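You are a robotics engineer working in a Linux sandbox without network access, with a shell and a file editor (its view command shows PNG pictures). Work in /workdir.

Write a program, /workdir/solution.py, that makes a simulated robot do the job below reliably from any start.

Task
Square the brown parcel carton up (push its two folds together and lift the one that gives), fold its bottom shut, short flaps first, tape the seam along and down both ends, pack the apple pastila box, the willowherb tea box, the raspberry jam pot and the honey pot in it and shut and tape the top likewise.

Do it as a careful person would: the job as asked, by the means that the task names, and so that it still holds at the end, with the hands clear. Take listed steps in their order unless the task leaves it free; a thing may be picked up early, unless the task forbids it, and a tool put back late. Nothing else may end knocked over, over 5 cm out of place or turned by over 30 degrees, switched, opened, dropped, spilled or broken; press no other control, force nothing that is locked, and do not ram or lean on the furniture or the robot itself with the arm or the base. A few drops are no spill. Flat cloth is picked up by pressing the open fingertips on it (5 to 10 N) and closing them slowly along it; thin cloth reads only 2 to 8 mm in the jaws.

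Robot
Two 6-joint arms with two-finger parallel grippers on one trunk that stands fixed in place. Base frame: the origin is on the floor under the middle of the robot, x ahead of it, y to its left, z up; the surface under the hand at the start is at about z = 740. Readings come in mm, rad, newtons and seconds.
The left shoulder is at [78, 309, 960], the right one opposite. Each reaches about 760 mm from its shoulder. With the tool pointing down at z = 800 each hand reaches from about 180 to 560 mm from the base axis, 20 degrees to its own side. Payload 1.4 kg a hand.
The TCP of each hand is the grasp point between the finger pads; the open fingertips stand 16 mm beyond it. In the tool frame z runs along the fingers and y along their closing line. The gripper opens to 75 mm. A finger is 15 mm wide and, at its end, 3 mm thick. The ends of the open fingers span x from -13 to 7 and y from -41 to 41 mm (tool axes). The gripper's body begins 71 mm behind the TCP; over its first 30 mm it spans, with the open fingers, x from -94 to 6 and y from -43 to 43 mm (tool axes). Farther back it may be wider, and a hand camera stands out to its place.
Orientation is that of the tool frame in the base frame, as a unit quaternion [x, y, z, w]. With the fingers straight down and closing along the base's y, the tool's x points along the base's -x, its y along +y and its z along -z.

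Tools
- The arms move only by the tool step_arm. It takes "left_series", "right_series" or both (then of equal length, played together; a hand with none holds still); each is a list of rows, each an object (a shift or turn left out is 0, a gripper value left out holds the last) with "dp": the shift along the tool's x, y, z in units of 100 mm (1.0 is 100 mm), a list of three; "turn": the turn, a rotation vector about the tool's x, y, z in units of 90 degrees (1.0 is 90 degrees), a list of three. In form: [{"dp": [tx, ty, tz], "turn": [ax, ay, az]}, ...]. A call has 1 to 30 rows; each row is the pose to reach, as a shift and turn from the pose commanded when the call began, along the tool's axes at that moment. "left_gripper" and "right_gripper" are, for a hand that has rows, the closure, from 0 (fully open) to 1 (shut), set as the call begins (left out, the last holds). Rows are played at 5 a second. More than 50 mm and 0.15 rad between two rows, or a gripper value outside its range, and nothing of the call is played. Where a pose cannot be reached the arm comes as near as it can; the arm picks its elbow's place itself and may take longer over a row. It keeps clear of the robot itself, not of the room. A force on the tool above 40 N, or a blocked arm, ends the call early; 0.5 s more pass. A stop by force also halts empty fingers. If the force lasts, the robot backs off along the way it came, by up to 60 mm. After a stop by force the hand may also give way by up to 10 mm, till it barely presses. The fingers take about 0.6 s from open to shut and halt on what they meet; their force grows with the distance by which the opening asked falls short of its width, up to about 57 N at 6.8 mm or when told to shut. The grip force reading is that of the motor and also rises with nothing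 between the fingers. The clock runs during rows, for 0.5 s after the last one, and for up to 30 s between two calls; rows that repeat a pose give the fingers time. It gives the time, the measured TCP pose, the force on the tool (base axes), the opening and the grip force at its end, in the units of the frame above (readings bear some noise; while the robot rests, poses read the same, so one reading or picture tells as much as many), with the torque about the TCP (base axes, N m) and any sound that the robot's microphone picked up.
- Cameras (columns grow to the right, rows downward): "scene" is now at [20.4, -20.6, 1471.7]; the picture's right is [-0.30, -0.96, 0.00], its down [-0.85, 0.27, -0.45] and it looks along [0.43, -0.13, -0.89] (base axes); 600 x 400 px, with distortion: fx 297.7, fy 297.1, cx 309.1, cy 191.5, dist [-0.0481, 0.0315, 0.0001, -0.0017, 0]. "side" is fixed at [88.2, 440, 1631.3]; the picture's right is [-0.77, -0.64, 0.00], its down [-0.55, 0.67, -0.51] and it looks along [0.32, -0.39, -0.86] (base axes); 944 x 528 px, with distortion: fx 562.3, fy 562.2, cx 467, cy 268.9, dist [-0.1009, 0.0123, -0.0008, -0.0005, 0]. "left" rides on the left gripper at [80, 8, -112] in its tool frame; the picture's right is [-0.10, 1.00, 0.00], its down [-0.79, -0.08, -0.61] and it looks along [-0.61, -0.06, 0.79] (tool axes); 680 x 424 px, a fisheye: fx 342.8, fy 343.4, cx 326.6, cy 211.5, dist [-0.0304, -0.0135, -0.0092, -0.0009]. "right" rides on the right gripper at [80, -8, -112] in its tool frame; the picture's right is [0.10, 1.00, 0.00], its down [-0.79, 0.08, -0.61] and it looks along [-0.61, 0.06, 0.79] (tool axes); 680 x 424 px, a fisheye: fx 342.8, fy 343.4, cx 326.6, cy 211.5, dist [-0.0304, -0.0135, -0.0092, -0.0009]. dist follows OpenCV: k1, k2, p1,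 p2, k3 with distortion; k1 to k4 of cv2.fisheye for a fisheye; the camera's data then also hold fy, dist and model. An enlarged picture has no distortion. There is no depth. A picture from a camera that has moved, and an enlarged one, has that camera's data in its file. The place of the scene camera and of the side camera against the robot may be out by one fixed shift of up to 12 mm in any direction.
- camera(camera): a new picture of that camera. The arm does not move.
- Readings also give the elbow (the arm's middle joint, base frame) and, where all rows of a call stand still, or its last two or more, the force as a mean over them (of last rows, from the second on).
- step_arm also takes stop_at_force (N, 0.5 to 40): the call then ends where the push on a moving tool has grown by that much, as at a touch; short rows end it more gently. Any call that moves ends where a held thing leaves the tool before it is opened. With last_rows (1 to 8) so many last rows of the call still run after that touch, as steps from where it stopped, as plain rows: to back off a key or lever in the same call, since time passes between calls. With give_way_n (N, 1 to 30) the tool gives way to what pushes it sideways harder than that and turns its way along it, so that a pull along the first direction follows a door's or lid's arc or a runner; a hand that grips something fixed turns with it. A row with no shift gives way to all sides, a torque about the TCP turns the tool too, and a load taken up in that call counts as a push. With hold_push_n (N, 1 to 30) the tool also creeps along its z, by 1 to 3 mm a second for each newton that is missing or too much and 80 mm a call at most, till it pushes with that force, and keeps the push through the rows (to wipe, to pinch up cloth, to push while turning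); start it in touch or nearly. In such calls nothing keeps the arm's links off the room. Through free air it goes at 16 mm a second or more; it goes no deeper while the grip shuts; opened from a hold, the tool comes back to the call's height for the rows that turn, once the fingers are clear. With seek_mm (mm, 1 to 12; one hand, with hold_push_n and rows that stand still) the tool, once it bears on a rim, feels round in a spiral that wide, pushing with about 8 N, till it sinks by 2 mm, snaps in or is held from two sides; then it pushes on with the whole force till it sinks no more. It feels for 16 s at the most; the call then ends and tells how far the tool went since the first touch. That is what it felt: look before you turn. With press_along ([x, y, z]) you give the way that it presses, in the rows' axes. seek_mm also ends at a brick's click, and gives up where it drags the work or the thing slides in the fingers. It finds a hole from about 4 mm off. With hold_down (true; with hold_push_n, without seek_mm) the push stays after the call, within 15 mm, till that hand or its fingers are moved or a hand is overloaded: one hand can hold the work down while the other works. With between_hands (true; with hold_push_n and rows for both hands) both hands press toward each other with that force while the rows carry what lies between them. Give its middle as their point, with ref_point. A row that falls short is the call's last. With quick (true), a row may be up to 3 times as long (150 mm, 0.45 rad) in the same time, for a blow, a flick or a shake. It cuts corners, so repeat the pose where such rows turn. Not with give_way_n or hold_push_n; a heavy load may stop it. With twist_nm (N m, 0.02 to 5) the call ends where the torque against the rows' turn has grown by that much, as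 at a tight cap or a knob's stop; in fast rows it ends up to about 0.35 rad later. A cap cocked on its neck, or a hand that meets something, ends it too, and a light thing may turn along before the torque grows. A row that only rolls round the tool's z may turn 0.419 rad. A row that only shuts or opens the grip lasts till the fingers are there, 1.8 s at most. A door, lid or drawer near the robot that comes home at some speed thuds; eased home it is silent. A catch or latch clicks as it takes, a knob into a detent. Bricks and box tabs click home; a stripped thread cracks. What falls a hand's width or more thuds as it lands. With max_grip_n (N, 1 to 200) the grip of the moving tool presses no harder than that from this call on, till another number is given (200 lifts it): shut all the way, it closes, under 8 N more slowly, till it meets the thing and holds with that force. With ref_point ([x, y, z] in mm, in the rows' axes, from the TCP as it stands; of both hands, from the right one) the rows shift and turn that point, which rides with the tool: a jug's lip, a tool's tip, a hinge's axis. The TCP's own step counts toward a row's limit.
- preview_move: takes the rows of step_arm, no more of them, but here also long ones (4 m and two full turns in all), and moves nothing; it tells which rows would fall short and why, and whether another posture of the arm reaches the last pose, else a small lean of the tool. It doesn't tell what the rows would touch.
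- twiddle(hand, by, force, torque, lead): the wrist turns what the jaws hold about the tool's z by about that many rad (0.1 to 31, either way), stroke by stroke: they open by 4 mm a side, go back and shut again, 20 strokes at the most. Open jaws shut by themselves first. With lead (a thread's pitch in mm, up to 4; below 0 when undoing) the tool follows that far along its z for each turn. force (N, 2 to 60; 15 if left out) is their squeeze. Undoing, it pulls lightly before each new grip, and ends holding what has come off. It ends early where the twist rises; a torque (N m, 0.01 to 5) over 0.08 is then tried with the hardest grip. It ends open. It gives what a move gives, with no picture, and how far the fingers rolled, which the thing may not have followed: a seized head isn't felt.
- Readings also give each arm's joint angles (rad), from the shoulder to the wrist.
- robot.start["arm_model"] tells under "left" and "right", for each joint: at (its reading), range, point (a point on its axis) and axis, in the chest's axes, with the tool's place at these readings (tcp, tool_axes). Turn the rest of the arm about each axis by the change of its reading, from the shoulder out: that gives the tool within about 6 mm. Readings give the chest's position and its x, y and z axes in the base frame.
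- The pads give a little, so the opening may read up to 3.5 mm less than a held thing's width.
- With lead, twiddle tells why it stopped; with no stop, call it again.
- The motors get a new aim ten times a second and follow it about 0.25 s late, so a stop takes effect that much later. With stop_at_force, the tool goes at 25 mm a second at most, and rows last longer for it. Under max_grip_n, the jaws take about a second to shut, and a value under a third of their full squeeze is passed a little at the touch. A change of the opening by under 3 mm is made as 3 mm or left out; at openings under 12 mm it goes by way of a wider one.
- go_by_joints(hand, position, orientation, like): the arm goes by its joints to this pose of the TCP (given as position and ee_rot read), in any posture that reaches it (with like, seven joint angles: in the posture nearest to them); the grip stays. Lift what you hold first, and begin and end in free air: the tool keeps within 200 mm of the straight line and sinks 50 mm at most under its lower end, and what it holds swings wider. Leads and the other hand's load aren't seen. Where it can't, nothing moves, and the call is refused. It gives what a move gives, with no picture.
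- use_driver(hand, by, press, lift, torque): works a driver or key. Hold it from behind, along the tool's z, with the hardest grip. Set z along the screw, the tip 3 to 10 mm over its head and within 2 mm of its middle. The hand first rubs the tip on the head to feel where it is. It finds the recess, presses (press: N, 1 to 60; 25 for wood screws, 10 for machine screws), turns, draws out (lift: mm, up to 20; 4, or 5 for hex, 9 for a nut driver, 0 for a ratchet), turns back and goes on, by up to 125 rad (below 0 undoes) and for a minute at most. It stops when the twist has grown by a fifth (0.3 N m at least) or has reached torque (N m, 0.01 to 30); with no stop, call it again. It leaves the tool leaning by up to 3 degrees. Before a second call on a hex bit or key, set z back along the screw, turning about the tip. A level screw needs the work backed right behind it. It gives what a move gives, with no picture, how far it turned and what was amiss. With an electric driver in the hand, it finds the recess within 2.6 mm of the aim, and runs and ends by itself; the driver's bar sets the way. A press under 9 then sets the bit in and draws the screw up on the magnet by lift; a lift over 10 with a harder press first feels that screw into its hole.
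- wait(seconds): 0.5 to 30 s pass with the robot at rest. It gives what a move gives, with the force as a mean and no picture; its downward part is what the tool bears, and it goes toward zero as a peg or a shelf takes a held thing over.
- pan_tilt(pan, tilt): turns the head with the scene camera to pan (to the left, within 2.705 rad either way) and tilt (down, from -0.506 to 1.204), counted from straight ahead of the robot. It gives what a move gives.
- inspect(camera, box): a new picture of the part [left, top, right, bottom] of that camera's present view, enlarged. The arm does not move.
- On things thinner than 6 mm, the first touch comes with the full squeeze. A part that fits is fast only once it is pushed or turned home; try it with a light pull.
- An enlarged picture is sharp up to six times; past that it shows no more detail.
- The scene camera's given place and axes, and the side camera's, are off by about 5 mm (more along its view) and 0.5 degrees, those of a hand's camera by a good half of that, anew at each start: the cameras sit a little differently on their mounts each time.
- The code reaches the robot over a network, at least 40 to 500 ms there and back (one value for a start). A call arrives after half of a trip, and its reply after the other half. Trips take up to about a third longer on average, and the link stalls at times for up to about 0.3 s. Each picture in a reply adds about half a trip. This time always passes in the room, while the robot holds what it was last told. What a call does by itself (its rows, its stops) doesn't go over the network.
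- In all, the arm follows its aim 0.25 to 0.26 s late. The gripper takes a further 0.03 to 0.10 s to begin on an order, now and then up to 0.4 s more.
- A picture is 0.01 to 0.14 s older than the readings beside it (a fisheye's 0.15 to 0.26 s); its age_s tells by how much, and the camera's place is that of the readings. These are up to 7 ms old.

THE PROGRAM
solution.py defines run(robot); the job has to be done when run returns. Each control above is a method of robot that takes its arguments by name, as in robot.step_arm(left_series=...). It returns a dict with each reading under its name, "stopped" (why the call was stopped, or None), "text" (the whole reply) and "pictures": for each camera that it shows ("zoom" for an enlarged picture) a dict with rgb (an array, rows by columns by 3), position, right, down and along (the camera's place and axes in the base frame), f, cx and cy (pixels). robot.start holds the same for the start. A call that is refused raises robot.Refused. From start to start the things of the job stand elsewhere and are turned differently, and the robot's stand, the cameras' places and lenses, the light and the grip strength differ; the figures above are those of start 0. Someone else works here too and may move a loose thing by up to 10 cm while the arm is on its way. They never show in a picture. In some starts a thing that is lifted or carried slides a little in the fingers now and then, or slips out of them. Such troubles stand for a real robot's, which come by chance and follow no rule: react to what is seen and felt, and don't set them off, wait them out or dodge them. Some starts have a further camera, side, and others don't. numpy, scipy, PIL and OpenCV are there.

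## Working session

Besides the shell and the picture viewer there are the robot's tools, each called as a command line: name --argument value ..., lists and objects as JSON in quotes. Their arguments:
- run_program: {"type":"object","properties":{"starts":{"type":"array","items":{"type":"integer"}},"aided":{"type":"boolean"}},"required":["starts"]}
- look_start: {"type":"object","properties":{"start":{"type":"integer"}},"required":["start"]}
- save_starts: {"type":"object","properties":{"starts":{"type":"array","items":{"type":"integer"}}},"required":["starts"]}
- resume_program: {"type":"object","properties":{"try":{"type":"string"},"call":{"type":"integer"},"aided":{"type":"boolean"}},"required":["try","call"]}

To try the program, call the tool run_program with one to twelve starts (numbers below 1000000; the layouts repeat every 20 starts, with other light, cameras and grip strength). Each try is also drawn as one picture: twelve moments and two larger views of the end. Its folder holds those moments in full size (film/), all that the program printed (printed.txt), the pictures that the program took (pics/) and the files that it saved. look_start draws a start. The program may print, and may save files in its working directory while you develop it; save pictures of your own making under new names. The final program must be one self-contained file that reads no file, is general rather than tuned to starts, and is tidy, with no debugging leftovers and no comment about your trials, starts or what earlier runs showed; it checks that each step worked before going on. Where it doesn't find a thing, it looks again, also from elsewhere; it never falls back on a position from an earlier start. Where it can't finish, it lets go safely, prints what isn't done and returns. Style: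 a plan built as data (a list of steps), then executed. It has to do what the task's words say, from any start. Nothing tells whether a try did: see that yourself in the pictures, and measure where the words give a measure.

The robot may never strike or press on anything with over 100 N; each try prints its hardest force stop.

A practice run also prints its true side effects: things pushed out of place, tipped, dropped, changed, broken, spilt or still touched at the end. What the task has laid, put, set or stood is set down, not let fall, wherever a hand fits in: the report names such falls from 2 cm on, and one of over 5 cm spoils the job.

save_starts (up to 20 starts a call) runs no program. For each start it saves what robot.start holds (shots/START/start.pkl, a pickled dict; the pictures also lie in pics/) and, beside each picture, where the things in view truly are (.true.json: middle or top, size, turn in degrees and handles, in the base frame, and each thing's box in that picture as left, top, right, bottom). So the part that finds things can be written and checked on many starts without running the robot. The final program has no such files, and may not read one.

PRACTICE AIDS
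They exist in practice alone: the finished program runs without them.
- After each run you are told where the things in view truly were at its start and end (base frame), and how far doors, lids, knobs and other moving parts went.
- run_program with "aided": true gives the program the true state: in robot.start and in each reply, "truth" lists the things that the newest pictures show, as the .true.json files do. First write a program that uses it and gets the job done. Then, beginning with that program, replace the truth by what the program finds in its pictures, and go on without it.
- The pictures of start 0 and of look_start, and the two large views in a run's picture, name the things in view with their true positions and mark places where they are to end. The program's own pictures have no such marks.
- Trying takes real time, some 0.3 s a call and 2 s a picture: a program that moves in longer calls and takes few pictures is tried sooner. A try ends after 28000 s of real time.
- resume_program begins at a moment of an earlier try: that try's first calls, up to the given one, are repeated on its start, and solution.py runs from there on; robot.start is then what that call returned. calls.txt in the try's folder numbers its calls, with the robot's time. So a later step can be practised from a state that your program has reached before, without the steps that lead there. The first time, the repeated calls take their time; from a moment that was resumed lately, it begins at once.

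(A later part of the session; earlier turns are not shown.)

```bash
cd /workdir && ls && wc -l src/*.py && cat mk.sh && cat src/a_arms.py
```

```text
__pycache__
dev
l.sh
last.sh
m.sh
mk.sh
pic.sh
pics
runs
shots
solution.py
src
src_071
start0
sum.sh
view
  355 src/a_arms.py
  181 src/b_things.py
  265 src/c_see.py
  780 src/d_job.py
   93 src/z_dev.py
 1674 total
#!/bin/bash
# mk.sh eyes(truth|see) stop [run step] ; extra patch file in $EXTRA
cd /workdir; cat src/a_arms.py src/b_things.py src/c_$1.py src/d_job.py src/z_dev.py $EXTRA > solution.py
if [ -n "$3" ]; then echo "RESUME=('$3',$4)" >> solution.py; grep -h -m1 "=== $4 " runs/$3*/log.txt; ls -d runs/$3*; else echo "RESUME=None" >> solution.py; fi
echo "STOP=${2:-99}" >> solution.py; python3 -m py_compile solution.py
"""Make up a parcel carton with two arms, pack four goods in it and tape it shut.

Lengths are in mm, angles in degrees and forces in newtons, all in the base frame, unless a
name says otherwise. The job is the list PLAN at the end of the file; run() executes it.
"""
import re
from contextlib import suppress
from dataclasses import dataclass, field, replace
from functools import partial

import cv2
import numpy as np
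from scipy import ndimage, signal
from scipy.spatial.transform import Rotation

TABLE = 740.0
X, Y, Z = np.eye(3)
HANDS = ("left", "right")


class Trouble(Exception):
    """A step did not come out as it should."""


def check(condition, complaint):
    if not condition:
        raise Trouble(complaint)


# ---------------------------------------------------------------- geometry


def vec(*values):
    return np.array(values, float)


def unit(v):
    return v / np.linalg.norm(v)


def cos_sin(angle):
    return np.cos(np.radians(angle)), np.sin(np.radians(angle))


def wrap(angle, period=360):
    return (angle + period / 2) % period - period / 2


def turn(axis, angle):
    return cv2.Rodrigues(unit(axis) * np.radians(angle))[0]


def rotvec(R):
    return Rotation.from_matrix(R).as_rotvec()


def heading(yaw, pitch, roll=0):
    """Tool axes for fingers that head along yaw, are pitched down and rolled about themselves."""
    return turn(Z, yaw) @ turn(Y, pitch + 90) @ turn(Z, roll)


@dataclass
class Place:
    """An upright frame on the table: x away from the robot, y to its left when yaw is 0."""
    x: float
    y: float
    yaw: float = 0.0

    @property
    def R(self):
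        return turn(Z, self.yaw)

    def at(self, x=0.0, y=0.0, z=0.0):
        return vec(self.x, self.y, TABLE) + self.R @ vec(x, y, z)

    def local(self, point):
        return self.R.T @ (point - self.at())

    def moved(self, x, y, yaw=0.0):
        return Place(self.x + x, self.y + y, self.yaw + yaw)

    def near(self, other, distance, angle):
        return (np.hypot(self.x - other.x, self.y - other.y) < distance
                and abs(wrap(self.yaw - other.yaw)) < angle)


# ---------------------------------------------------------------- arms

SHOULDER = {"left": vec(60, 300, 960), "right": vec(60, -300, 960)}
UPPER_ARM, FOREARM, FOREARM_BEND = 264.0, np.hypot(245, 60), np.arctan2(60, 245)
WRIST_TO_TCP = vec(44, 0, 166.3)
JOINT_LOW = vec(-2.57, -1.52, 0.05, -1.52, 0.05, -2.04)
JOINT_HIGH = vec(2.57, 2.04, 3.04, 1.52, 3.09, 2.04)
STIFFNESS = vec(80, 80, 80, 10, 10, 10)               # N m per rad
FRICTION = vec(0.3, 0.85, 0.85, 0.09, 0.07, 0.05)     # N m
FINGERTIP = vec(0, 0, 16)


@dataclass
class Goal:
    """A pose of the TCP, with the force and torque (N, N m) that the tool is to exert there."""
    p: np.ndarray
    R: np.ndarray
    wrench: np.ndarray = field(default_factory=lambda: np.zeros(6))

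    @property
    def tip(self):
        return self.p + self.R @ FINGERTIP

    @property
    def slack(self):
        return Goal(self.p, self.R)

    @property
    def inverse(self):
        return Goal(-self.R.T @ self.p, self.R.T)

    def __matmul__(self, other):
        return Goal(self.p + self.R @ other.p, self.R @ other.R)

    def pushing(self, force, at=None):
        lever = ((self.tip if at is None else at) - self.p) / 1000
        return Goal(self.p, self.R, self.wrench + np.r_[force, np.cross(lever, force)])

    def shifted(self, shift):
        return Goal(self.p + shift, self.R, self.wrench)

    def toward(self, other, share):
        R = self.R @ Rotation.from_rotvec(rotvec(self.R.T @ other.R) * share).as_matrix()
        return Goal(self.p + (other.p - self.p) * share, R,
                    self.wrench + (other.wrench - self.wrench) * share)

    def rows_to(self, other, step):
        """How many rows the way to the other pose takes, as a real number."""
        return max(np.linalg.norm(other.p - self.p) / step,
                   np.linalg.norm(rotvec(self.R.T @ other.R)) / 0.14)


def tip_at(point, R, spot=FINGERTIP):
    """The goal that puts a spot of the tool on a point."""
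    return Goal(point - R @ spot, R)


def small_motion(values, about=0 * Z):
    """A shift (three values) and a turn (three more) about a point, as a pose."""
    R = cv2.Rodrigues(np.radians(values[3:]))[0]
    return Goal(about + values[:3] - R @ about, R)


def solve_joints(hand, goal):
    """Joint angles (rad) for a pose, and the room (rad) that is left to the arm's limits."""
    wrist = goal.p - goal.R @ WRIST_TO_TCP - SHOULDER[hand]
    azimuth = np.arctan2(wrist[1], wrist[0])
    out = vec(np.cos(azimuth), np.sin(azimuth), 0)
    fingers = goal.R[:, 2]
    pitch = np.arctan2(-fingers[2], fingers @ out)
    yaw = np.arccos(np.clip(fingers[1] * out[0] - fingers[0] * out[1], -1, 1))
    unrolled = -np.cos(pitch) * Z - np.sin(pitch) * out
    roll = np.arctan2(-unrolled @ goal.R[:, 1], unrolled @ goal.R[:, 0])
    ahead, up = wrist @ out - 20 - 74 * np.cos(pitch), wrist[2] + 74 * np.sin(pitch)
    slack = 510 - np.hypot(ahead, up)
    span = np.clip(510 - slack, 60, 510)
    rise = np.arctan2(up, ahead) + np.arccos(
        (UPPER_ARM ** 2 + span ** 2 - FOREARM ** 2) / (2 * UPPER_ARM * span))
    droop = FOREARM_BEND - np.arctan2(up - UPPER_ARM * np.sin(rise), ahead - UPPER_ARM * np.cos(rise))
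    q = vec(azimuth, np.pi / 2 - rise, droop + rise, pitch - droop, yaw, roll)
    return q, min((q - JOINT_LOW).min(), (JOINT_HIGH - q).min(), slack / 100)


def joints(hand, goal):
    return solve_joints(hand, goal)[0]


def room(hand, goal):
    return solve_joints(hand, goal)[1]


def pose_of(hand, q):
    out = vec(np.cos(q[0]), np.sin(q[0]), 0)
    droop = q[1] + q[2] - np.pi / 2
    pitch = droop + q[3]
    ahead = 20 + UPPER_ARM * np.sin(q[1]) + FOREARM * np.cos(FOREARM_BEND - droop) + 74 * np.cos(pitch)
    up = UPPER_ARM * np.cos(q[1]) + FOREARM * np.sin(FOREARM_BEND - droop) - 74 * np.sin(pitch)
    azimuth, pitch, yaw, roll = np.degrees([q[0], pitch, q[4], q[5]])
    R = heading(azimuth, pitch) @ turn(X, yaw - 90) @ turn(Z, roll)
    return Goal(SHOULDER[hand] + out * ahead + Z * up + R @ WRIST_TO_TCP, R)


def jacobian(hand, q):
    here, columns = pose_of(hand, q), []
    for nudge in 1e-5 * np.eye(6):
        there = pose_of(hand, q + nudge)
        spin = there.R @ here.R.T
        columns.append(np.r_[(there.p - here.p) / 1000, spin[2, 1], spin[0, 2], spin[1, 0]] / 1e-5)
    return np.array(columns).T


class Skew:
    """How an arm truly stands: it droops, and the zeros of its joints and its base are off. The
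    values are the six zeros, then the shift and turn of a hand that points down ahead of its base."""

    def __init__(self, hand, values=np.zeros(12)):
        ahead = Goal(SHOULDER[hand] + vec(300, 0, -100), heading(0, 90))
        self.hand, self.zeros, self.base = hand, values[:6], small_motion(np.zeros(6))
        self.base = small_motion(values[6:], ahead.p) @ Goal(ahead.p - self.true(ahead).p, np.eye(3))

    def offsets(self, q):
        pitch = q[1:4].sum() - np.pi / 2
        droop = vec(0, 0.45 * np.sin(q[1]), 0, 0.85 * np.cos(pitch), 0.43 * np.sin(pitch) * np.cos(q[4]), 0)
        return np.radians(self.zeros + droop)

    def true(self, read):
        q = joints(self.hand, read)
        return self.base @ pose_of(self.hand, q + self.offsets(q))

    def motor_angles(self, true):
        q = joints(self.hand, self.base.inverse @ true)
        return q - self.offsets(q)


class Arms:
    """Moves the soft arms. Each command leads its goal by what the joints give under the
    wanted push and under their own friction, and by a trim that takes out what is left."""

    def __init__(self, robot):
        self.robot, self.reading = robot, robot.start
        self.skew = {hand: Skew(hand) for hand in HANDS}
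        self.goal = {hand: self.read_pose(hand) for hand in HANDS}
        self.command = dict(self.goal)
        self.drag = {hand: np.zeros(6) for hand in HANDS}
        self.trim = {hand: np.zeros(6) for hand in HANDS}
        self.adrift = dict.fromkeys(HANDS, False)
        self.heard = ""

    def pose(self, hand):
        return self.skew[hand].true(self.read_pose(hand))

    def read_pose(self, hand):
        return Goal(vec(*self.reading[hand + "_position"]),
                    Rotation.from_quat(self.reading[hand + "_ee_rot"]).as_matrix())

    def opening(self, hand):
        return self.reading[hand + "_opening"]

    def wait(self, seconds):
        self.reading = self.robot.wait(seconds=seconds)

    def miss(self, hand):
        return np.linalg.norm(self.goal[hand].tip - self.pose(hand).tip)

    def move(self, left=None, right=None, within=32, **options):
        """Go straight through the goals of each hand, both in step, and end that near the last."""
        ways = {hand: way if isinstance(way, list) else [way]
                for hand, way in zip(HANDS, (left, right)) if way is not None}
        self.follow(dict(ways), **options)
        self.check_arrival({hand: way[-1] for hand, way in ways.items()}, within)

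    def check_arrival(self, ends, within):
        check(not self.reading["stopped"], f"a move was stopped ({self.reading['stopped']})")
        for hand, end in ends.items():
            check(np.linalg.norm(end.tip - self.pose(hand).tip) < within, f"the {hand} hand is held up")

    def follow(self, ways, step=40, jaws=None, hold=0, **options):
        """Play the rows for these ways. False if that ended early."""
        for hand in jaws or {}:
            ways.setdefault(hand, [self.goal[hand]])
        for hand in filter(self.adrift.get, ways):
            self.anchor(hand)
        rows = []
        for leg in range(max(map(len, ways.values()))):
            begin = dict(self.goal)
            end = {hand: way[min(leg, len(way) - 1)] for hand, way in ways.items()}
            count = int(max(begin[hand].rows_to(end[hand], step) for hand in ways)) + 1
            for k in range(1, count + 1):
                last = rows[-1] if rows else self.command
                row = {hand: self.lead(hand, begin[hand].toward(end[hand], k / count)) for hand in ways}
                parts = int(max(last[hand].rows_to(row[hand], min(step + 15, 49)) for hand in ways)) + 1
                rows += [{hand: last[hand].toward(row[hand], j / parts) for hand in ways}
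                         for j in range(1, parts + 1)]
        rows += rows[-1:] * hold
        for hand, opening in (jaws or {}).items():
            options[hand + "_gripper"] = 1 - opening / 75
        return all(self.play(rows[first:first + 30], options) for first in range(0, len(rows), 30))

    def lead(self, hand, goal):
        """Take this goal as the hand's next one and give the command for it."""
        q = joints(hand, goal)
        self.drag[hand] = np.clip(self.drag[hand] + (q - joints(hand, self.goal[hand])) / 0.004, -1, 1)
        self.goal[hand] = goal
        torque = FRICTION * self.drag[hand]
        if goal.wrench.any():
            torque = torque + jacobian(hand, q).T @ goal.wrench
        q = self.skew[hand].motor_angles(goal) + torque / STIFFNESS + self.trim[hand]
        return pose_of(hand, np.clip(q, JOINT_LOW, JOINT_HIGH))

    def play(self, rows, options):
        series = {}
        for hand in rows[0]:
            begin = self.command[hand]
            series[hand + "_series"] = [
                {"dp": (begin.R.T @ (row[hand].p - begin.p) / 100).tolist(),
                 "turn": (rotvec(begin.R.T @ row[hand].R) / (np.pi / 2)).tolist()} for row in rows]
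        self.reading = self.robot.step_arm(**series, **options)
        self.heard += self.reading.get("heard") or ""
        stopped = self.reading["stopped"]
        short = re.search(r"(\w+) hand out of reach\D*(\d+)(?:.*?short by ([\d.]+))?", self.reading["text"])
        if not stopped and not short:
            self.command.update(rows[-1])
            return True
        for hand in rows[0]:
            self.goal[hand], self.drag[hand], self.trim[hand] = self.pose(hand), np.zeros(6), np.zeros(6)
            self.adrift[hand] = not stopped
            if stopped:
                self.command[hand] = self.read_pose(hand)
            else:
                before, last = (row[hand] for row in [self.command, *rows][:int(short[2]) + 1][-2:])
                missing = float(short[3] or 0) * (hand == short[1])
                self.command[hand] = last.toward(before, min(missing / (np.linalg.norm(last.p - before.p) + 0.1), 1))
        return False

    def anchor(self, hand):
        """After a row that fell short the command is known only roughly: set it outright."""
        pose = self.read_pose(hand)
        with suppress(self.robot.Refused):
            self.reading = self.robot.go_by_joints(
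                hand=hand, position=self.reading[hand + "_position"], orientation=self.reading[hand + "_ee_rot"],
                like=self.reading[hand + "_joint angles"])
            self.command[hand], self.adrift[hand] = pose, False

    def swing(self, left=None, right=None, **options):
        """Go through free air by the joints."""
        ends = {hand: goal for hand, goal in zip(HANDS, (left, right)) if goal is not None}
        for _ in range(2):
            spans = {hand: (joints(hand, self.goal[hand]), joints(hand, end)) for hand, end in ends.items()}
            count = int(max(np.abs(b - a).max() for a, b in spans.values()) / 0.35) + 1
            ways = {}
            for hand, (a, b) in spans.items():
                self.trim[hand] = np.zeros(6)
                ways[hand] = [replace(pose_of(hand, a + (b - a) * share),
                                      wrench=self.goal[hand].toward(ends[hand], share).wrench)
                              for share in np.arange(1, count + 1) / count]
            if self.follow(ways, **options) or self.reading["stopped"]:
                break
        self.check_arrival(ends, 40)

    def reach(self, left=None, right=None, **options):
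        """Move, then take out what the hands have fallen short by."""
        self.move(left, right, within=45, **options)
        off = {hand: self.goal[hand] for hand, way in zip(HANDS, (left, right))
               if way is not None and self.miss(hand) > 2.5}
        for hand, goal in off.items():
            lag = joints(hand, goal) - joints(hand, self.pose(hand))
            self.trim[hand] = np.clip(self.trim[hand] + 0.8 * lag, -0.06, 0.06)
        if off:
            self.move(**off, within=20)
```

```bash
cd /workdir && cat dev/v7.py; echo ------; cat dev/v3.py; echo -----; cat dev/v.py
```

```text
exec(open('/workdir/dev/v6.py').read().split('def model')[0])
def lim(d,L): return d*min(1,L/np.abs(d).max())
def model(kind,x,q):
    z=Skew(h).offsets(q)*x[19]+np.radians(x[:6]); B=small_motion(x[6:12],SHOULDER[h]); L=np.radians(10+x[18])
    def step(q): P=pose_of(h,q); return lim(np.linalg.solve(jacobian(h,q),twist(P,B@P)),L)
    if kind=='A': return pose_of(h,q+z+step(q+z))
    if kind=='C': return pose_of(h,q+z+step(q))
    if kind in('B','B2'):
        d=0*q
        for _ in range(6): d=d+0.8*(step(q+d+z*(kind=='B'))-d)
        return pose_of(h,q+z+d)
    if kind[0]=='D':
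        n=int(kind[1]); q1=q+z*(kind[-1]!='c'); T=B@pose_of(h,q1)
        for _ in range(n): q1=q1+lim(np.linalg.solve(jacobian(h,q1),twist(pose_of(h,q1),T)),L/n)
        return pose_of(h,q1+z*(kind[-1]=='c'))
def res(x,kind):
    o=[]
    for q,p,R,tp,tR in rows[8:28]+rows[33:]:
        t=twist(model(kind,x,q)@small_motion(x[12:18]),Goal(tp,tR)); o.append(np.r_[t[:3]*1000,np.degrees(t[3:])*4])
    return np.array(o)
sp=np.r_[[3]*3,[8]*3,[40]*3,[2]*3,[2]*3,[.3]*3,20,20]
for kind in sys.argv[1:]:
    x0=np.r_[-1,1,.5,9,-2,-1.7,43,-8,0,0,0.5,1,np.zeros(7),1]+.01
    s=least_squares(lambda x:np.r_[res(x,kind).ravel(),x/sp],x0,max_nfev=8); r=res(s.x,kind)
    print(kind,np.sqrt((r**2).mean(0)),s.x)
------
exec(open('/workdir/dev/ds.py').read())
def load(d):
    r=Replay(d); r.go(3); r.eyes.overview=View(r.camera()['pictures']['scene'])
    fs=sorted(glob.glob(d+'/v0*_left.png')+glob.glob(d+'/v0*_right.png'))[:16]
    n0=int(fs[0].split('/v')[-1][:3]); nz=max(int(f.split('/v')[-1][:3]) for f in glob.glob(d+'/v00*_zoom.png') if int(f.split('/v')[-1][:3])<n0)
    c=r.go(nz).find(Carton(Place(440,-160))); over=FITS[-1][3][0][0]
    shots=[]
    for f in fs:
        n,h=f.split('/v')[-1][:-4].split('_'); r.go(int(n)); shots.append((h,r.arms.read_pose(h),r.eyes.from_hand(h)))
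    return r,c,over,shots
out={}
for d in sys.argv[1:]:
    r,c,over,shots=load(d)
    try: r.eyes.calibrate(c,over,shots)
    except Trouble as t: print(t)
    v,ins,fi,a=FITS[-1]
    sh,poses=a[2](v)
    # free pose per view -> edge targets
    data=[]
    for (h,read,vw),p in zip(shots,poses[1:]):
        by,_,f2=_fit([vw],'brown',lambda by:(sh,[p@small_motion(by)]),vec(10,10,10,1,1,1),(45,30,20,10,6,4,3))
        o=Outline(vw,p@small_motion(by),vw.colour('brown'),sh,3)
        keep=np.abs(o.misses(sh,p@small_motion(by)))<1.5
        data.append(dict(h=h,read=(read.p,read.R),cam=(vw.pose.p,vw.pose.R),pts=o.points(sh)[keep],tg=o.targets[keep],nr=o.normals[keep],focus=vw.focus,centre=vw.centre,fish=vw.fisheye,by=by))
    out[d]=dict(v=v,data=data)
    print(d[5:],'fit',np.sort((fi*100).astype(int))[:6],'L',v[21:27],v[29].round(),'R',v[33:39],v[41].round())
pickle.dump(out,open('/workdir/view/cal.pkl','wb'))
-----
import sys, json, glob, pickle, time, numpy as np
exec(''.join(open(f'/workdir/src/{f}.py').read() for f in ('a_arms','b_things','c_see','d_job')))
np.set_printoptions(precision=1,suppress=True,linewidth=200)
class Replay:
    def __init__(s,d):
        s.d=d; s.C=pickle.load(open(d+'/calls.pkl','rb')); s.start=next(c for c in s.C if 'left_position' in c); s.arms=Arms(s); s.eyes=Eyes(s,s.arms)
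        s.T={t['name']:t for c in s.C for t in c.get('truth',[])}
    def go(s,n):
        s.n=n; s.arms.reading=([s.start]+[c for c in s.C if c['n']<n and 'left_position' in c])[-1]; return s.eyes
    def camera(s,**k):
        f=glob.glob(f"{s.d}/v{s.n:03d}_*.png")[0]; c=next(c for c in s.C if c['n']==s.n)
        return {'pictures':{f.split('_')[-1][:-4]:dict(c['pic'],rgb=cv2.imread(f)[...,::-1].copy())}}
    inspect=camera
def draw(view,thing,pose=None,cm=False):
    im=view.rgb[...,::-1].copy(); m=view.colour(thing.colour)
    if cm: im=np.dstack([np.nan_to_num(m)*200]*3).astype(np.uint8)
    im[np.isnan(m),0]=200
    o=Outline(view,pose or view.pose,m,thing.shape,4)
    for u,v in o.targets: cv2.circle(im,(round(u),round(v)),1,(0,0,255),-1)
    for u,v in view.project(o.points(thing.shape),pose): cv2.circle(im,(round(u),round(v)),1,(0,255,0),-1)
    return im
_fit=fit; FITS=[]
def fit(*a,**k): r=_fit(*a,**k); FITS.append(r+(a,)); return r
```

```bash
cd /workdir && cat src/b_things.py src/c_see.py
```

```text
# ---------------------------------------------------------------- shapes
# A shape is an array of boxes; a box is four rows: its middle and its three edges.

def block(middle, size):
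    return np.array([[middle, *np.diag(size)]], float)


def drum(middle, radius, height, sides=20):
    plank = block(0 * Z, (2 * radius, 2 * radius * np.tan(np.pi / sides), height))
    return np.vstack([placed(plank, middle, turn(Z, a)) for a in np.arange(0, 180, 360 / sides)])


def bar(begin, end, thickness):
    across = unit(np.cross(end - begin, vec(0.01, 0.02, 1))) * thickness
    along = unit(end - begin)
    return np.array([[(begin + end) / 2, end - begin + along * thickness, across, np.cross(along, across)]])


def placed(shape, p, R):
    shape = shape @ R.T
    shape[:, 0] += p
    return shape


def first_hit(eye, rays, shape):
    """How far along each ray the shape is met, in lengths of that ray; infinite for a miss."""
    into_box = np.linalg.inv(shape[:, 1:]).transpose(0, 2, 1)
    start = (into_box @ (eye - shape[:, 0])[..., None]).astype(np.float32)
    slowness = 1 / (into_box @ rays.T + 1e-12).astype(np.float32)
    middle, half = -start * slowness, np.abs(slowness) / 2
    enter, leave = (middle - half).max(1), (middle + half).min(1)
    return np.where((enter < leave) & (enter > 0), enter, np.inf).min(0)


def arm_shape(hand, pose, opening):
    """A generous hull of an arm, for what it hides in a picture."""
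    q = joints(hand, pose)
    out = vec(np.cos(q[0]), np.sin(q[0]), 0)
    pitch = q[1:4].sum() - np.pi / 2
    elbow = SHOULDER[hand] + 20 * out + UPPER_ARM * (np.sin(q[1]) * out + np.cos(q[1]) * Z)
    wrist = pose.p - pose.R @ WRIST_TO_TCP
    cuff = wrist - 74 * (np.cos(pitch) * out - np.sin(pitch) * Z)
    parts = [((-44, 0, -130), (86, 86, 120)), ((-44, 0, -78), (112, 125, 40)), ((48, 0, -119), (106, 44, 34))]
    for side in (-1, 1):
        parts += [((x, side * (opening / 2 + y), z), size) for x, y, z, size in (
            (-4, 2, 8, (30, 14, 26)), (-18, 6, -14, (58, 24, 22)), (-44, 14, -45, (110, 42, 42)))]
    tool = placed(np.vstack([block(*part) for part in parts]), pose.p, pose.R)
    return np.vstack([bar(SHOULDER[hand], elbow, 90), bar(elbow + 35 * Z, cuff, 95), bar(cuff, wrist, 80), tool])


# ---------------------------------------------------------------- the things

LENGTH, WIDTH, FLAP, CARD = 200.0, 140.0, 70.5, 3.5
SHORT_HINGE, LONG_HINGE = 47.0, 50.5                  # from the middle of the walls
MIDDLE_HEIGHT = {"": 73.0, "bottom": 121.0, "top": 54.0}      # of the walls, with that end up
BOARD, TAB = 8.0, 52.0                                # the goods' board; the tape down each end
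# How the upper left, right, far and near flap rest as they are folded one by one; 90 is shut.
FOLDS = ((0, 0, 0, 0), (56, 0, 0, 0), (56, 50, 0, 0), (84, 87, 42, 0), (85, 86, 42, 42), (90, 90, 90, 90))


@dataclass
class Carton:
    """Lying, the place is the middle of the wall on the table; standing, that of the footprint."""
    place: Place
    end_up: str = ""                                  # "" while it lies, "bottom" or "top"
    corner: float = 2.0                               # the angle at its folds, 90 when square
    flaps: tuple = FOLDS[0]
    taped: bool = False                               # its bottom, the far end if it lies again
    name, colour, turns, least_fit = "carton", "brown", range(-36, 37, 9), 0.62

    def at(self, x=0.0, y=0.0, z=0.0):
        """A point of the standing carton, z counted from its shut upper face."""
        return self.place.at(x, y, MIDDLE_HEIGHT[self.end_up] + LONG_HINGE + CARD + z)

    @property
    def spread(self):
        """How unsure its place, its corner and its flaps are."""
        return vec(30, 30, 10, 8 if self.corner > 5 and not self.taped else 0.1,
                   *[8 if 12 < flap < 80 else 1.5 if self.end_up and flap < 80 else 0.2 for flap in self.flaps])

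    @property
    def square(self):
        return self.corner > 82

    @property
    def other_states(self):
        """What else it may look like after a step has gone wrong."""
        if self.end_up:
            states = [replace(self, corner=90, flaps=flaps) for flaps in FOLDS]
            return states + [replace(self, end_up="", flaps=FOLDS[0])] if max(self.flaps) < 25 else states
        standing = replace(self, end_up="top" if self.taped else "bottom", corner=90)
        if self.taped:
            return [standing, replace(standing, end_up="bottom", flaps=FOLDS[-1], taped=False)]
        return [standing] + [replace(self, corner=corner) for corner in (2, 15, 30, 45, 60, 75, 90)]

    def varied(self, by):
        return replace(self, place=self.place.moved(*by[:3]), corner=self.corner + by[3],
                       flaps=tuple(self.flaps + by[4:]))

    @property
    def shape(self):
        c, s = cos_sin(self.corner)
        along, across = LENGTH * Y, WIDTH * vec(0, -c, s)
        walls = ((along / 2, across, SHORT_HINGE), (-along / 2, -across, SHORT_HINGE),
                 (across / 2, -along, LONG_HINGE), (-across / 2, along, LONG_HINGE))
        boxes = []
        for (middle, edge, hinge), flap in zip(walls, self.flaps):
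            out = unit(vec(0, edge[2], -edge[1]))
            boxes.append([middle + out * CARD / 2, edge + 2 * unit(edge), 2 * hinge * X, out * CARD])
            for end, angle in ((-X, flap), (X, 90 * self.taped)):
                c, s = cos_sin(angle)
                reach, face = (end * c - out * s) * FLAP, (out * c + end * s) * CARD
                boxes.append([middle + end * hinge + (reach + face) / 2, edge - 4 * unit(edge), reach, face])
        if self.end_up:
            return placed(np.array(boxes), self.place.at(z=MIDDLE_HEIGHT[self.end_up]), self.place.R @ turn(Y, 90))
        return placed(np.array(boxes), self.place.at(*(across / 2 + CARD * Z)), self.place.R)


@dataclass
class Solid:
    """A rigid thing on the table."""
    place: Place
    spread, least_fit = vec(30, 30, 10), 0.45

    def varied(self, by):
        return replace(self, place=self.place.moved(*by))

    @property
    def shape(self):
        return placed(self.own_shape, self.place.at(), self.place.R)


class Gun(Solid):
    """The tape gun's own frame has x toward its nose and z up while it lies on its side plate."""
    name, colour, turns, least_fit = "tape gun", "orange", range(-60, 61, 10), 0.55
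    own_shape = np.vstack([drum(vec(35.5, 7.5, 29), 55, 48), block((-83.5, -17.3, 29), (140, 22, 30)),
                           placed(block(0 * Z, (120, 3, 48)), vec(108, -9, 29), turn(Z, -60)),
                           placed(block(0 * Z, (20, 16, 44)), vec(143, -45, 27), turn(Z, -70))])


GUN_HEIGHT, GUN_WEIGHT, HANDLE_WIDTH = 29.0, 4.2, 22.0
GUN_HULL = np.vstack([block((68, 0, 0), (190, 145, 74)), block((-90, -17, 0), (140, 40, 46))])
GUN_MASS_CENTRE, ROLLER = vec(10, -10, 0), vec(141.5, -50.5, 0)
HANDLE_MIDDLE, HANDLE_NECK = vec(-80, -17.3, -5), vec(-46, -17.3, -5)


@dataclass
class Good(Solid):
    name: str
    colour: str
    size: tuple                                       # between the jaws, along them, height
    grip_height: float
    squeeze: float
    weight: float
    slot: tuple                                       # x and y of its foot in the carton
    hand_yaw: float                                   # of the hand in the carton
    lean: tuple                                       # of the hand toward x and y there

    @property
    def round(self):
        return self.size[0] == self.size[1]

    @property
    def turns(self):
        return [0] if self.round else range(-90, 90, 10)

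    @property
    def own_shape(self):
        """All of a box; of a pot, the lid that bears its colour."""
        if self.round:
            return drum(Z * (BOARD + self.size[2] - 6), self.size[0] / 2, 12)
        return block(Z * (BOARD + self.size[2] / 2), self.size)


GOODS_AREA = Place(480, 100)                          # where the search for the goods begins
PASTILA = Good(GOODS_AREA, "apple pastila box", "pink", (45, 110, 35), 34, 12, 1.0, (-38, 39), -90, (13, -12))
TEA = Good(GOODS_AREA, "willowherb tea box", "green", (45, 75, 70), 54, 12, 0.6, (36, 50), -90, (-12, -8))
JAM = Good(GOODS_AREA, "raspberry jam pot", "red", (52, 52, 74), 65, 25, 1.9, (-35, -64), 0, (0, 12))
HONEY = Good(GOODS_AREA, "honey pot", "yellow", (52, 52, 74), 65, 25, 1.9, (35, -64), -180, (0, 12))


# ---------------------------------------------------------------- seeing

def colour_map(rgb, colour):
    """How much each pixel looks like a thing of that colour, from 0 to 1."""
    rgb = cv2.GaussianBlur(rgb.astype(np.float32), (0, 0), 0.8)
    pixels = rgb[::5, ::5].reshape(-1, 3)
    tint = (pixels[:, 0] - pixels[:, 2]) / (pixels[:, 0] + pixels[:, 2] + 30)
    grey = np.median(np.vstack([pixels[(tint > -0.11) & (tint < 0.04) & (pixels[:, 1] > 75)], [[130] * 3] * 300]), 0)
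    r, g, b = np.moveaxis(rgb * grey.mean() / grey, 2, 0)

    def ramp(value, low, high):
        return np.clip((value - low) / (high - low), 0, 1)

    def above(one, other, low, high):
        return ramp((one - other) / (one + other + 30), low, high)

    glare = min(1.75 * grey.mean(), 240)
    white = ramp(rgb.min(2), 0.8 * glare, glare)
    if colour == "brown":
        likeness = above(r, b, 0.04, 0.17)
    elif colour == "orange":
        likeness = np.maximum(above(r, b, 0.05, 0.22), white * above(r, b, -0.02, 0.01))
    elif colour == "red":
        likeness = above(r, g, 0.1, 0.3) * above(r, b, 0.1, 0.28)
    elif colour == "yellow":
        likeness = above(np.minimum(r, g), b, 0.15, 0.35)
    elif colour == "green":
        likeness = np.maximum(above(g, np.maximum(r, b), 0, 0.07), white / 2)
    else:
        likeness = np.maximum(above((r + b) / 2, g, 0.01, 0.05) * above(r, b, 0.3, 0.22), white / 2)
    return cv2.morphologyEx(likeness.astype(np.float32), cv2.MORPH_CLOSE, np.ones((5, 5)))


class View:
    """A picture and the pose of its camera. A coarse grid of rays tells what is hidden in it."""
    CELL = 5

    def __init__(self, picture, correction=small_motion(np.zeros(6))):
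        self.rgb = picture["rgb"]
        self.focus = vec(picture["f"], picture.get("fy", picture["f"]))
        self.centre = vec(picture["cx"], picture["cy"])
        self.fisheye = [*picture["dist"][::-1], 1] if picture.get("model") == "fisheye" else None
        axes = Rotation.from_matrix(np.c_[picture["right"], picture["down"], picture["along"]])
        self.pose = correction @ Goal(vec(*picture["position"]), axes.as_matrix())
        self.cells = np.s_[self.CELL // 2::self.CELL, self.CELL // 2::self.CELL]
        self.grid = np.dstack(np.indices(self.rgb.shape[:2])[::-1])[self.cells]
        self.hidden = np.zeros(self.grid.shape[:2], bool)

    def project(self, points, pose=None):
        pose = pose or self.pose
        local = (np.atleast_2d(points) - pose.p) @ pose.R
        scale = 1 / local[:, 2]
        if self.fisheye:
            radius = np.hypot(local[:, 0], local[:, 1]) + 1e-9
            angle = np.arctan2(radius, local[:, 2])
            scale = angle * np.polyval(self.fisheye, np.minimum(angle, 1.3) ** 2) / radius
        return local[:, :2] * scale[:, None] * self.focus + self.centre

    def rays(self, pixels):
        plane = (np.reshape(pixels, (-1, 2)) - self.centre) / self.focus
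        radius = np.hypot(*plane.T) + 1e-9
        angle = np.arctan(radius)
        if self.fisheye:
            angles = np.linspace(0, 1.4, 60)
            angle = np.interp(radius, angles * np.polyval(self.fisheye, angles ** 2), angles)
        return np.c_[plane * (np.sin(angle) / radius)[:, None], np.cos(angle)] @ self.pose.R.T

    def depth(self, shape):
        return first_hit(self.pose.p, self.rays(self.grid), shape).reshape(self.hidden.shape)

    def hide(self, shape, before=np.inf):
        self.hidden |= self.depth(shape) < before

    def colour(self, colour):
        """The colour's map, with no number where the picture is hidden."""
        hidden = cv2.resize(self.hidden.astype(np.uint8), self.rgb.shape[1::-1], interpolation=cv2.INTER_NEAREST)
        return np.where(hidden, np.nan, colour_map(self.rgb, colour))


def sample(image, pixels):
    return ndimage.map_coordinates(image, [pixels[..., 1], pixels[..., 0]], order=1, cval=np.nan)


class Outline:
    """Points on a shape's outline, each matched to the edge of its colour within so many pixels."""

    def __init__(self, view, pose, colour, shape, reach):
        box, axis = np.nonzero(np.linalg.norm(shape[:, 1:], axis=2) > CARD + 1)
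        counts = (np.linalg.norm(shape[box, 1 + axis], axis=1) / 7).astype(int) + 1
        along = np.concatenate([(np.arange(n) + 0.5) / n - 0.5 for n in counts])
        box, axis = (np.tile(np.repeat(index, counts), 4) for index in (box, axis))
        spot = np.vstack([np.c_[along, np.tile(corner, (len(along), 1))]
                          for corner in ((-0.5, -0.5), (-0.5, 0.5), (0.5, -0.5), (0.5, 0.5))])
        self.box, self.spot = box, np.take_along_axis(spot, (np.arange(3) - axis[:, None]) % 3, 1)
        points, edges = self.points(shape), shape[box, 1 + axis]
        aside = np.cross(points - pose.p, edges)
        aside *= 0.3 / np.linalg.norm(aside, axis=1, keepdims=True)
        free = [np.isinf(first_hit(pose.p, points + sign * aside - pose.p, shape)) for sign in (1, -1)]
        pixels = view.project(points, pose)
        normals = (view.project(points + edges / 1000, pose) - pixels)[:, ::-1] * (-1, 1)
        normals *= np.where(free[0], 1, -1)[:, None] / np.linalg.norm(normals, axis=1, keepdims=True)
        rim = free[0] != free[1]
        seen = np.flatnonzero(rim & np.isfinite(sample(colour, pixels + 5 * normals)
                                                + sample(colour, pixels - 5 * normals)))
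        steps = np.arange(-reach - 3, reach + 3.1, 1 / 3)
        profiles = sample(colour, pixels[seen, None] + normals[seen, None] * steps[:, None])
        drops = np.nan_to_num(-ndimage.gaussian_filter1d(profiles, 3.6, order=1, truncate=2.5))[:, 9:-9]
        drops *= 1 - 0.4 * (steps[9:-9] / reach) ** 2
        sharp = drops.max(1) > 0.022
        kept = seen[sharp]
        self.box, self.spot, self.normals = box[kept], self.spot[kept], normals[kept]
        self.targets = pixels[kept] + self.normals * steps[9:-9][drops.argmax(1)[sharp], None]
        self.view, self.count, self.seen = view, rim.sum(), len(seen)

    def points(self, shape):
        return shape[self.box, 0] + np.einsum("ni,nij->nj", self.spot, shape[self.box, 1:])

    def misses(self, shape, pose):
        return ((self.view.project(self.points(shape), pose) - self.targets) * self.normals).sum(1)


def fit(views, colour, scene, spread, reaches=(24, 16, 10, 6, 4, 4)):
    """Vary scene(values), a shape and the views' poses, till its outlines lie on the colour's edges.
    Gives the values and, for each view, the shares of the outline that are in sight and that fit."""
    maps, values = [view.colour(colour) for view in views], np.zeros(len(spread))
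    for reach in reaches:
        shape, poses = scene(values * spread)
        outlines = [Outline(*sight, shape, reach) for sight in zip(views, poses, maps)]

        def misses(at):
            shape, poses = scene(at * spread)
            return [outline.misses(shape, pose) for outline, pose in zip(outlines, poses)]

        miss, step = np.concatenate(misses(values)), 0 * values
        slopes = np.array([np.concatenate(misses(values + e / 100)) - miss for e in np.eye(len(values))]) * 100
        for scale in reach * vec(1 / 2, 1 / 3, 1 / 4, 1 / 5, 1 / 5):
            weighted = slopes / (scale ** 2 + (miss + step @ slopes) ** 2) / 2
            step = -np.linalg.solve(weighted @ slopes.T + np.eye(len(values)), weighted @ miss + values)
        values = values + step
    in_sight = [outline.seen / max(outline.count, 1) for outline in outlines]
    fitting = [(np.abs(miss) < 2.5).sum() / max(outline.seen, 1) for outline, miss in zip(outlines, misses(values))]
    return values * spread, np.array(in_sight), np.array(fitting)


def search(view, thing):
    """The thing moved to where it covers most of its colour and has least of it round about."""
    colour = np.nan_to_num(cv2.blur(view.colour(thing.colour), (view.CELL,) * 2)[view.cells], nan=0.2)
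    for turns in (thing.turns, [t for t in thing.turns if abs(t) < 25]):
        trials = []
        for yaw in turns:
            trial = replace(thing, place=thing.place.moved(0, 0, yaw))
            inside = np.isfinite(view.depth(trial.shape))
            pattern = 2.5 * inside - 1.5 * ndimage.binary_dilation(inside, iterations=3)
            scores = signal.correlate(colour - 0.2, pattern, method="fft")
            cell = np.unravel_index(scores.argmax(), scores.shape) - vec(*inside.shape) + 1
            middle = trial.shape[:, 0].mean(0)
            ray = view.rays(view.project(middle) + cell[::-1] * view.CELL)[0]
            shift = view.pose.p + ray * (middle[2] - view.pose.p[2]) / min(ray[2], -0.1) - middle
            trials.append((scores.max(), replace(trial, place=trial.place.moved(*shift[:2]))))
        thing = max(trials, key=lambda trial: trial[0])[1]
    return thing


def match(view, thing, doubt):
    """The share of its outline that fits where the thing fits best, and the thing there. The
    camera may be farther off or nearer by the doubt."""
    def scene(by):
        return guess.varied(by[1:]).shape, [view.pose.shifted(view.pose.R[:, 2] * by[0])]

    best = (0.0, None)
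    for searching, least_in_sight in ((False, 0.15), (True, 0.25)):
        guess = search(view, thing) if searching else thing
        by, (in_sight,), (fitting,) = fit([view], thing.colour, scene, np.r_[doubt, guess.spread])
        found = guess.varied(by[1:])
        filling = view.colour(thing.colour)[view.cells][np.isfinite(view.depth(found.shape))]
        if in_sight > least_in_sight and (filling > 0.7).sum() > 0.03 * len(filling) and fitting > best[0] + 0.06:
            best = (fitting, found)
        if best[0] > 0.8:
            break
    return best


def shows_tape(view, carton, spots):
    """Whether the carton is more orange at each (y, z) of its middle plane than beside it."""
    red, _, blue = np.moveaxis(cv2.blur(view.rgb.astype(np.float32), (5, 5)), 2, 0)
    near, middle, far = (sample((red - blue) / (red + blue + 10), view.project([carton.at(x, *spot) for spot in spots]))
                         for x in (-42, 0, 42))
    print('tape', I(100 * near), I(100 * middle), I(100 * far))  # DEV
    return all(middle > np.fmin(near, far) + 0.08)


class Eyes:
    """Finds things by their outlines. The head is turned once and then stays as it is."""
    SCENE_SPREAD = vec(10, 10, 10, 0.5, 0.5, 0.5)
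    MOUNT_SPREAD = vec(2.5, 2.5, 2.5, 0.25, 0.25, 0.25)
    SKEW_SPREAD = vec(0.4, 0.5, 0.5, 2.2, 1.5, 1.8, 2.5, 2.5, 3, 0.3, 1, 0.1)

    def __init__(self, robot, arms):
        self.robot, self.arms = robot, arms
        self.mount = {camera: small_motion(np.zeros(6)) for camera in HANDS + ("scene",)}
        self.in_hand = dict.fromkeys(HANDS)           # shapes in the tool's frame
        self.overview, self.doubt = None, 15.0

    def face_the_table(self):
        self.robot.pan_tilt(pan=-0.42, tilt=0.92)
        self.overview = View(self.robot.camera(camera="scene")["pictures"]["scene"])

    def close_up(self, point, radius):
        """An enlarged picture from the head of what lies within the radius of a point."""
        half = radius * self.overview.focus / ((point - self.overview.pose.p) @ self.overview.pose.R[:, 2])
        half = np.minimum(half, len(self.overview.rgb) / 2 - 1)
        middle = np.clip(self.overview.project(point)[0], half, self.overview.rgb.shape[1::-1] - half)
        reply = self.robot.inspect(camera="scene", box=[int(v) for v in (*(middle - half), *(middle + half))])
        return self.without_arms(View(reply["pictures"]["zoom"], self.mount["scene"]))

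    def from_hand(self, hand):
        correction = self.arms.pose(hand) @ self.mount[hand] @ self.arms.read_pose(hand).inverse
        return self.without_arms(View(self.robot.camera(camera=hand)["pictures"][hand], correction))

    def without_arms(self, view):
        for hand in HANDS:
            pose = self.arms.pose(hand)
            view.hide(arm_shape(hand, pose, self.arms.opening(hand)))
            if self.in_hand[hand] is not None:
                view.hide(placed(self.in_hand[hand], pose.p, pose.R))
        return view

    def find(self, thing, margin=60, view=None, others=(), or_else=()):
        """The thing as it is seen within the margin of where it is thought to be, or None.
        Other states that it may be in are taken if they fit better."""
        shape = thing.shape
        middle = shape[:, 0].mean(0)
        size = (np.linalg.norm(shape[:, 0] - middle, axis=1) + np.linalg.norm(shape[:, 1], axis=1) / 3).max()
        view = view or self.close_up(middle, size + margin)
        for other in others:
            view.hide(other.shape, np.linalg.norm(middle - view.pose.p))
        matches = [match(view, state, self.doubt) for state in (thing, *or_else)]
        fitting, found = matches[np.argmax([fitting - 0.015 * (k > 0) for k, (fitting, _) in enumerate(matches)])]
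        return found if fitting > thing.least_fit else None

    def calibrate(self, carton, overhead, shots):
        """Learn the errors of arms and cameras from pictures of the flat carton: one from the
        head, and some as (hand, its pose as read, view)."""
        spreads = [vec(30, 30, 5), self.SCENE_SPREAD] + [self.MOUNT_SPREAD] * 2 + [self.SKEW_SPREAD] * 2

        def errors(values):
            place, scene, *rest = np.split(values, np.cumsum([len(spread) for spread in spreads])[:-1])
            mount = {hand: small_motion(part) for hand, part in zip(HANDS, rest[:2])}
            return (replace(carton, place=carton.place.moved(*place)),
                    dict(mount, scene=small_motion(scene, overhead.pose.p)),
                    {hand: Skew(hand, part) for hand, part in zip(HANDS, rest[2:])})

        def scene(values):
            flat, mount, skew = errors(values)
            return flat.shape, [mount["scene"] @ overhead.pose] + [
                skew[hand].true(read) @ mount[hand] @ read.inverse @ view.pose for hand, read, view in shots]

        values, _, fitting = fit([overhead] + [view for _, _, view in shots], carton.colour, scene,
                                 np.concatenate(spreads), (45, 35, 24, 16, 10, 6, 4, 3, 3))
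        check(min(fitting[0], *fitting[1:].reshape(len(HANDS), -1).mean(1)) > 0.6,
              "the pictures of the flat carton do not agree")
        (flat, self.mount, self.arms.skew), self.doubt = errors(values), 0.0
        return flat
```

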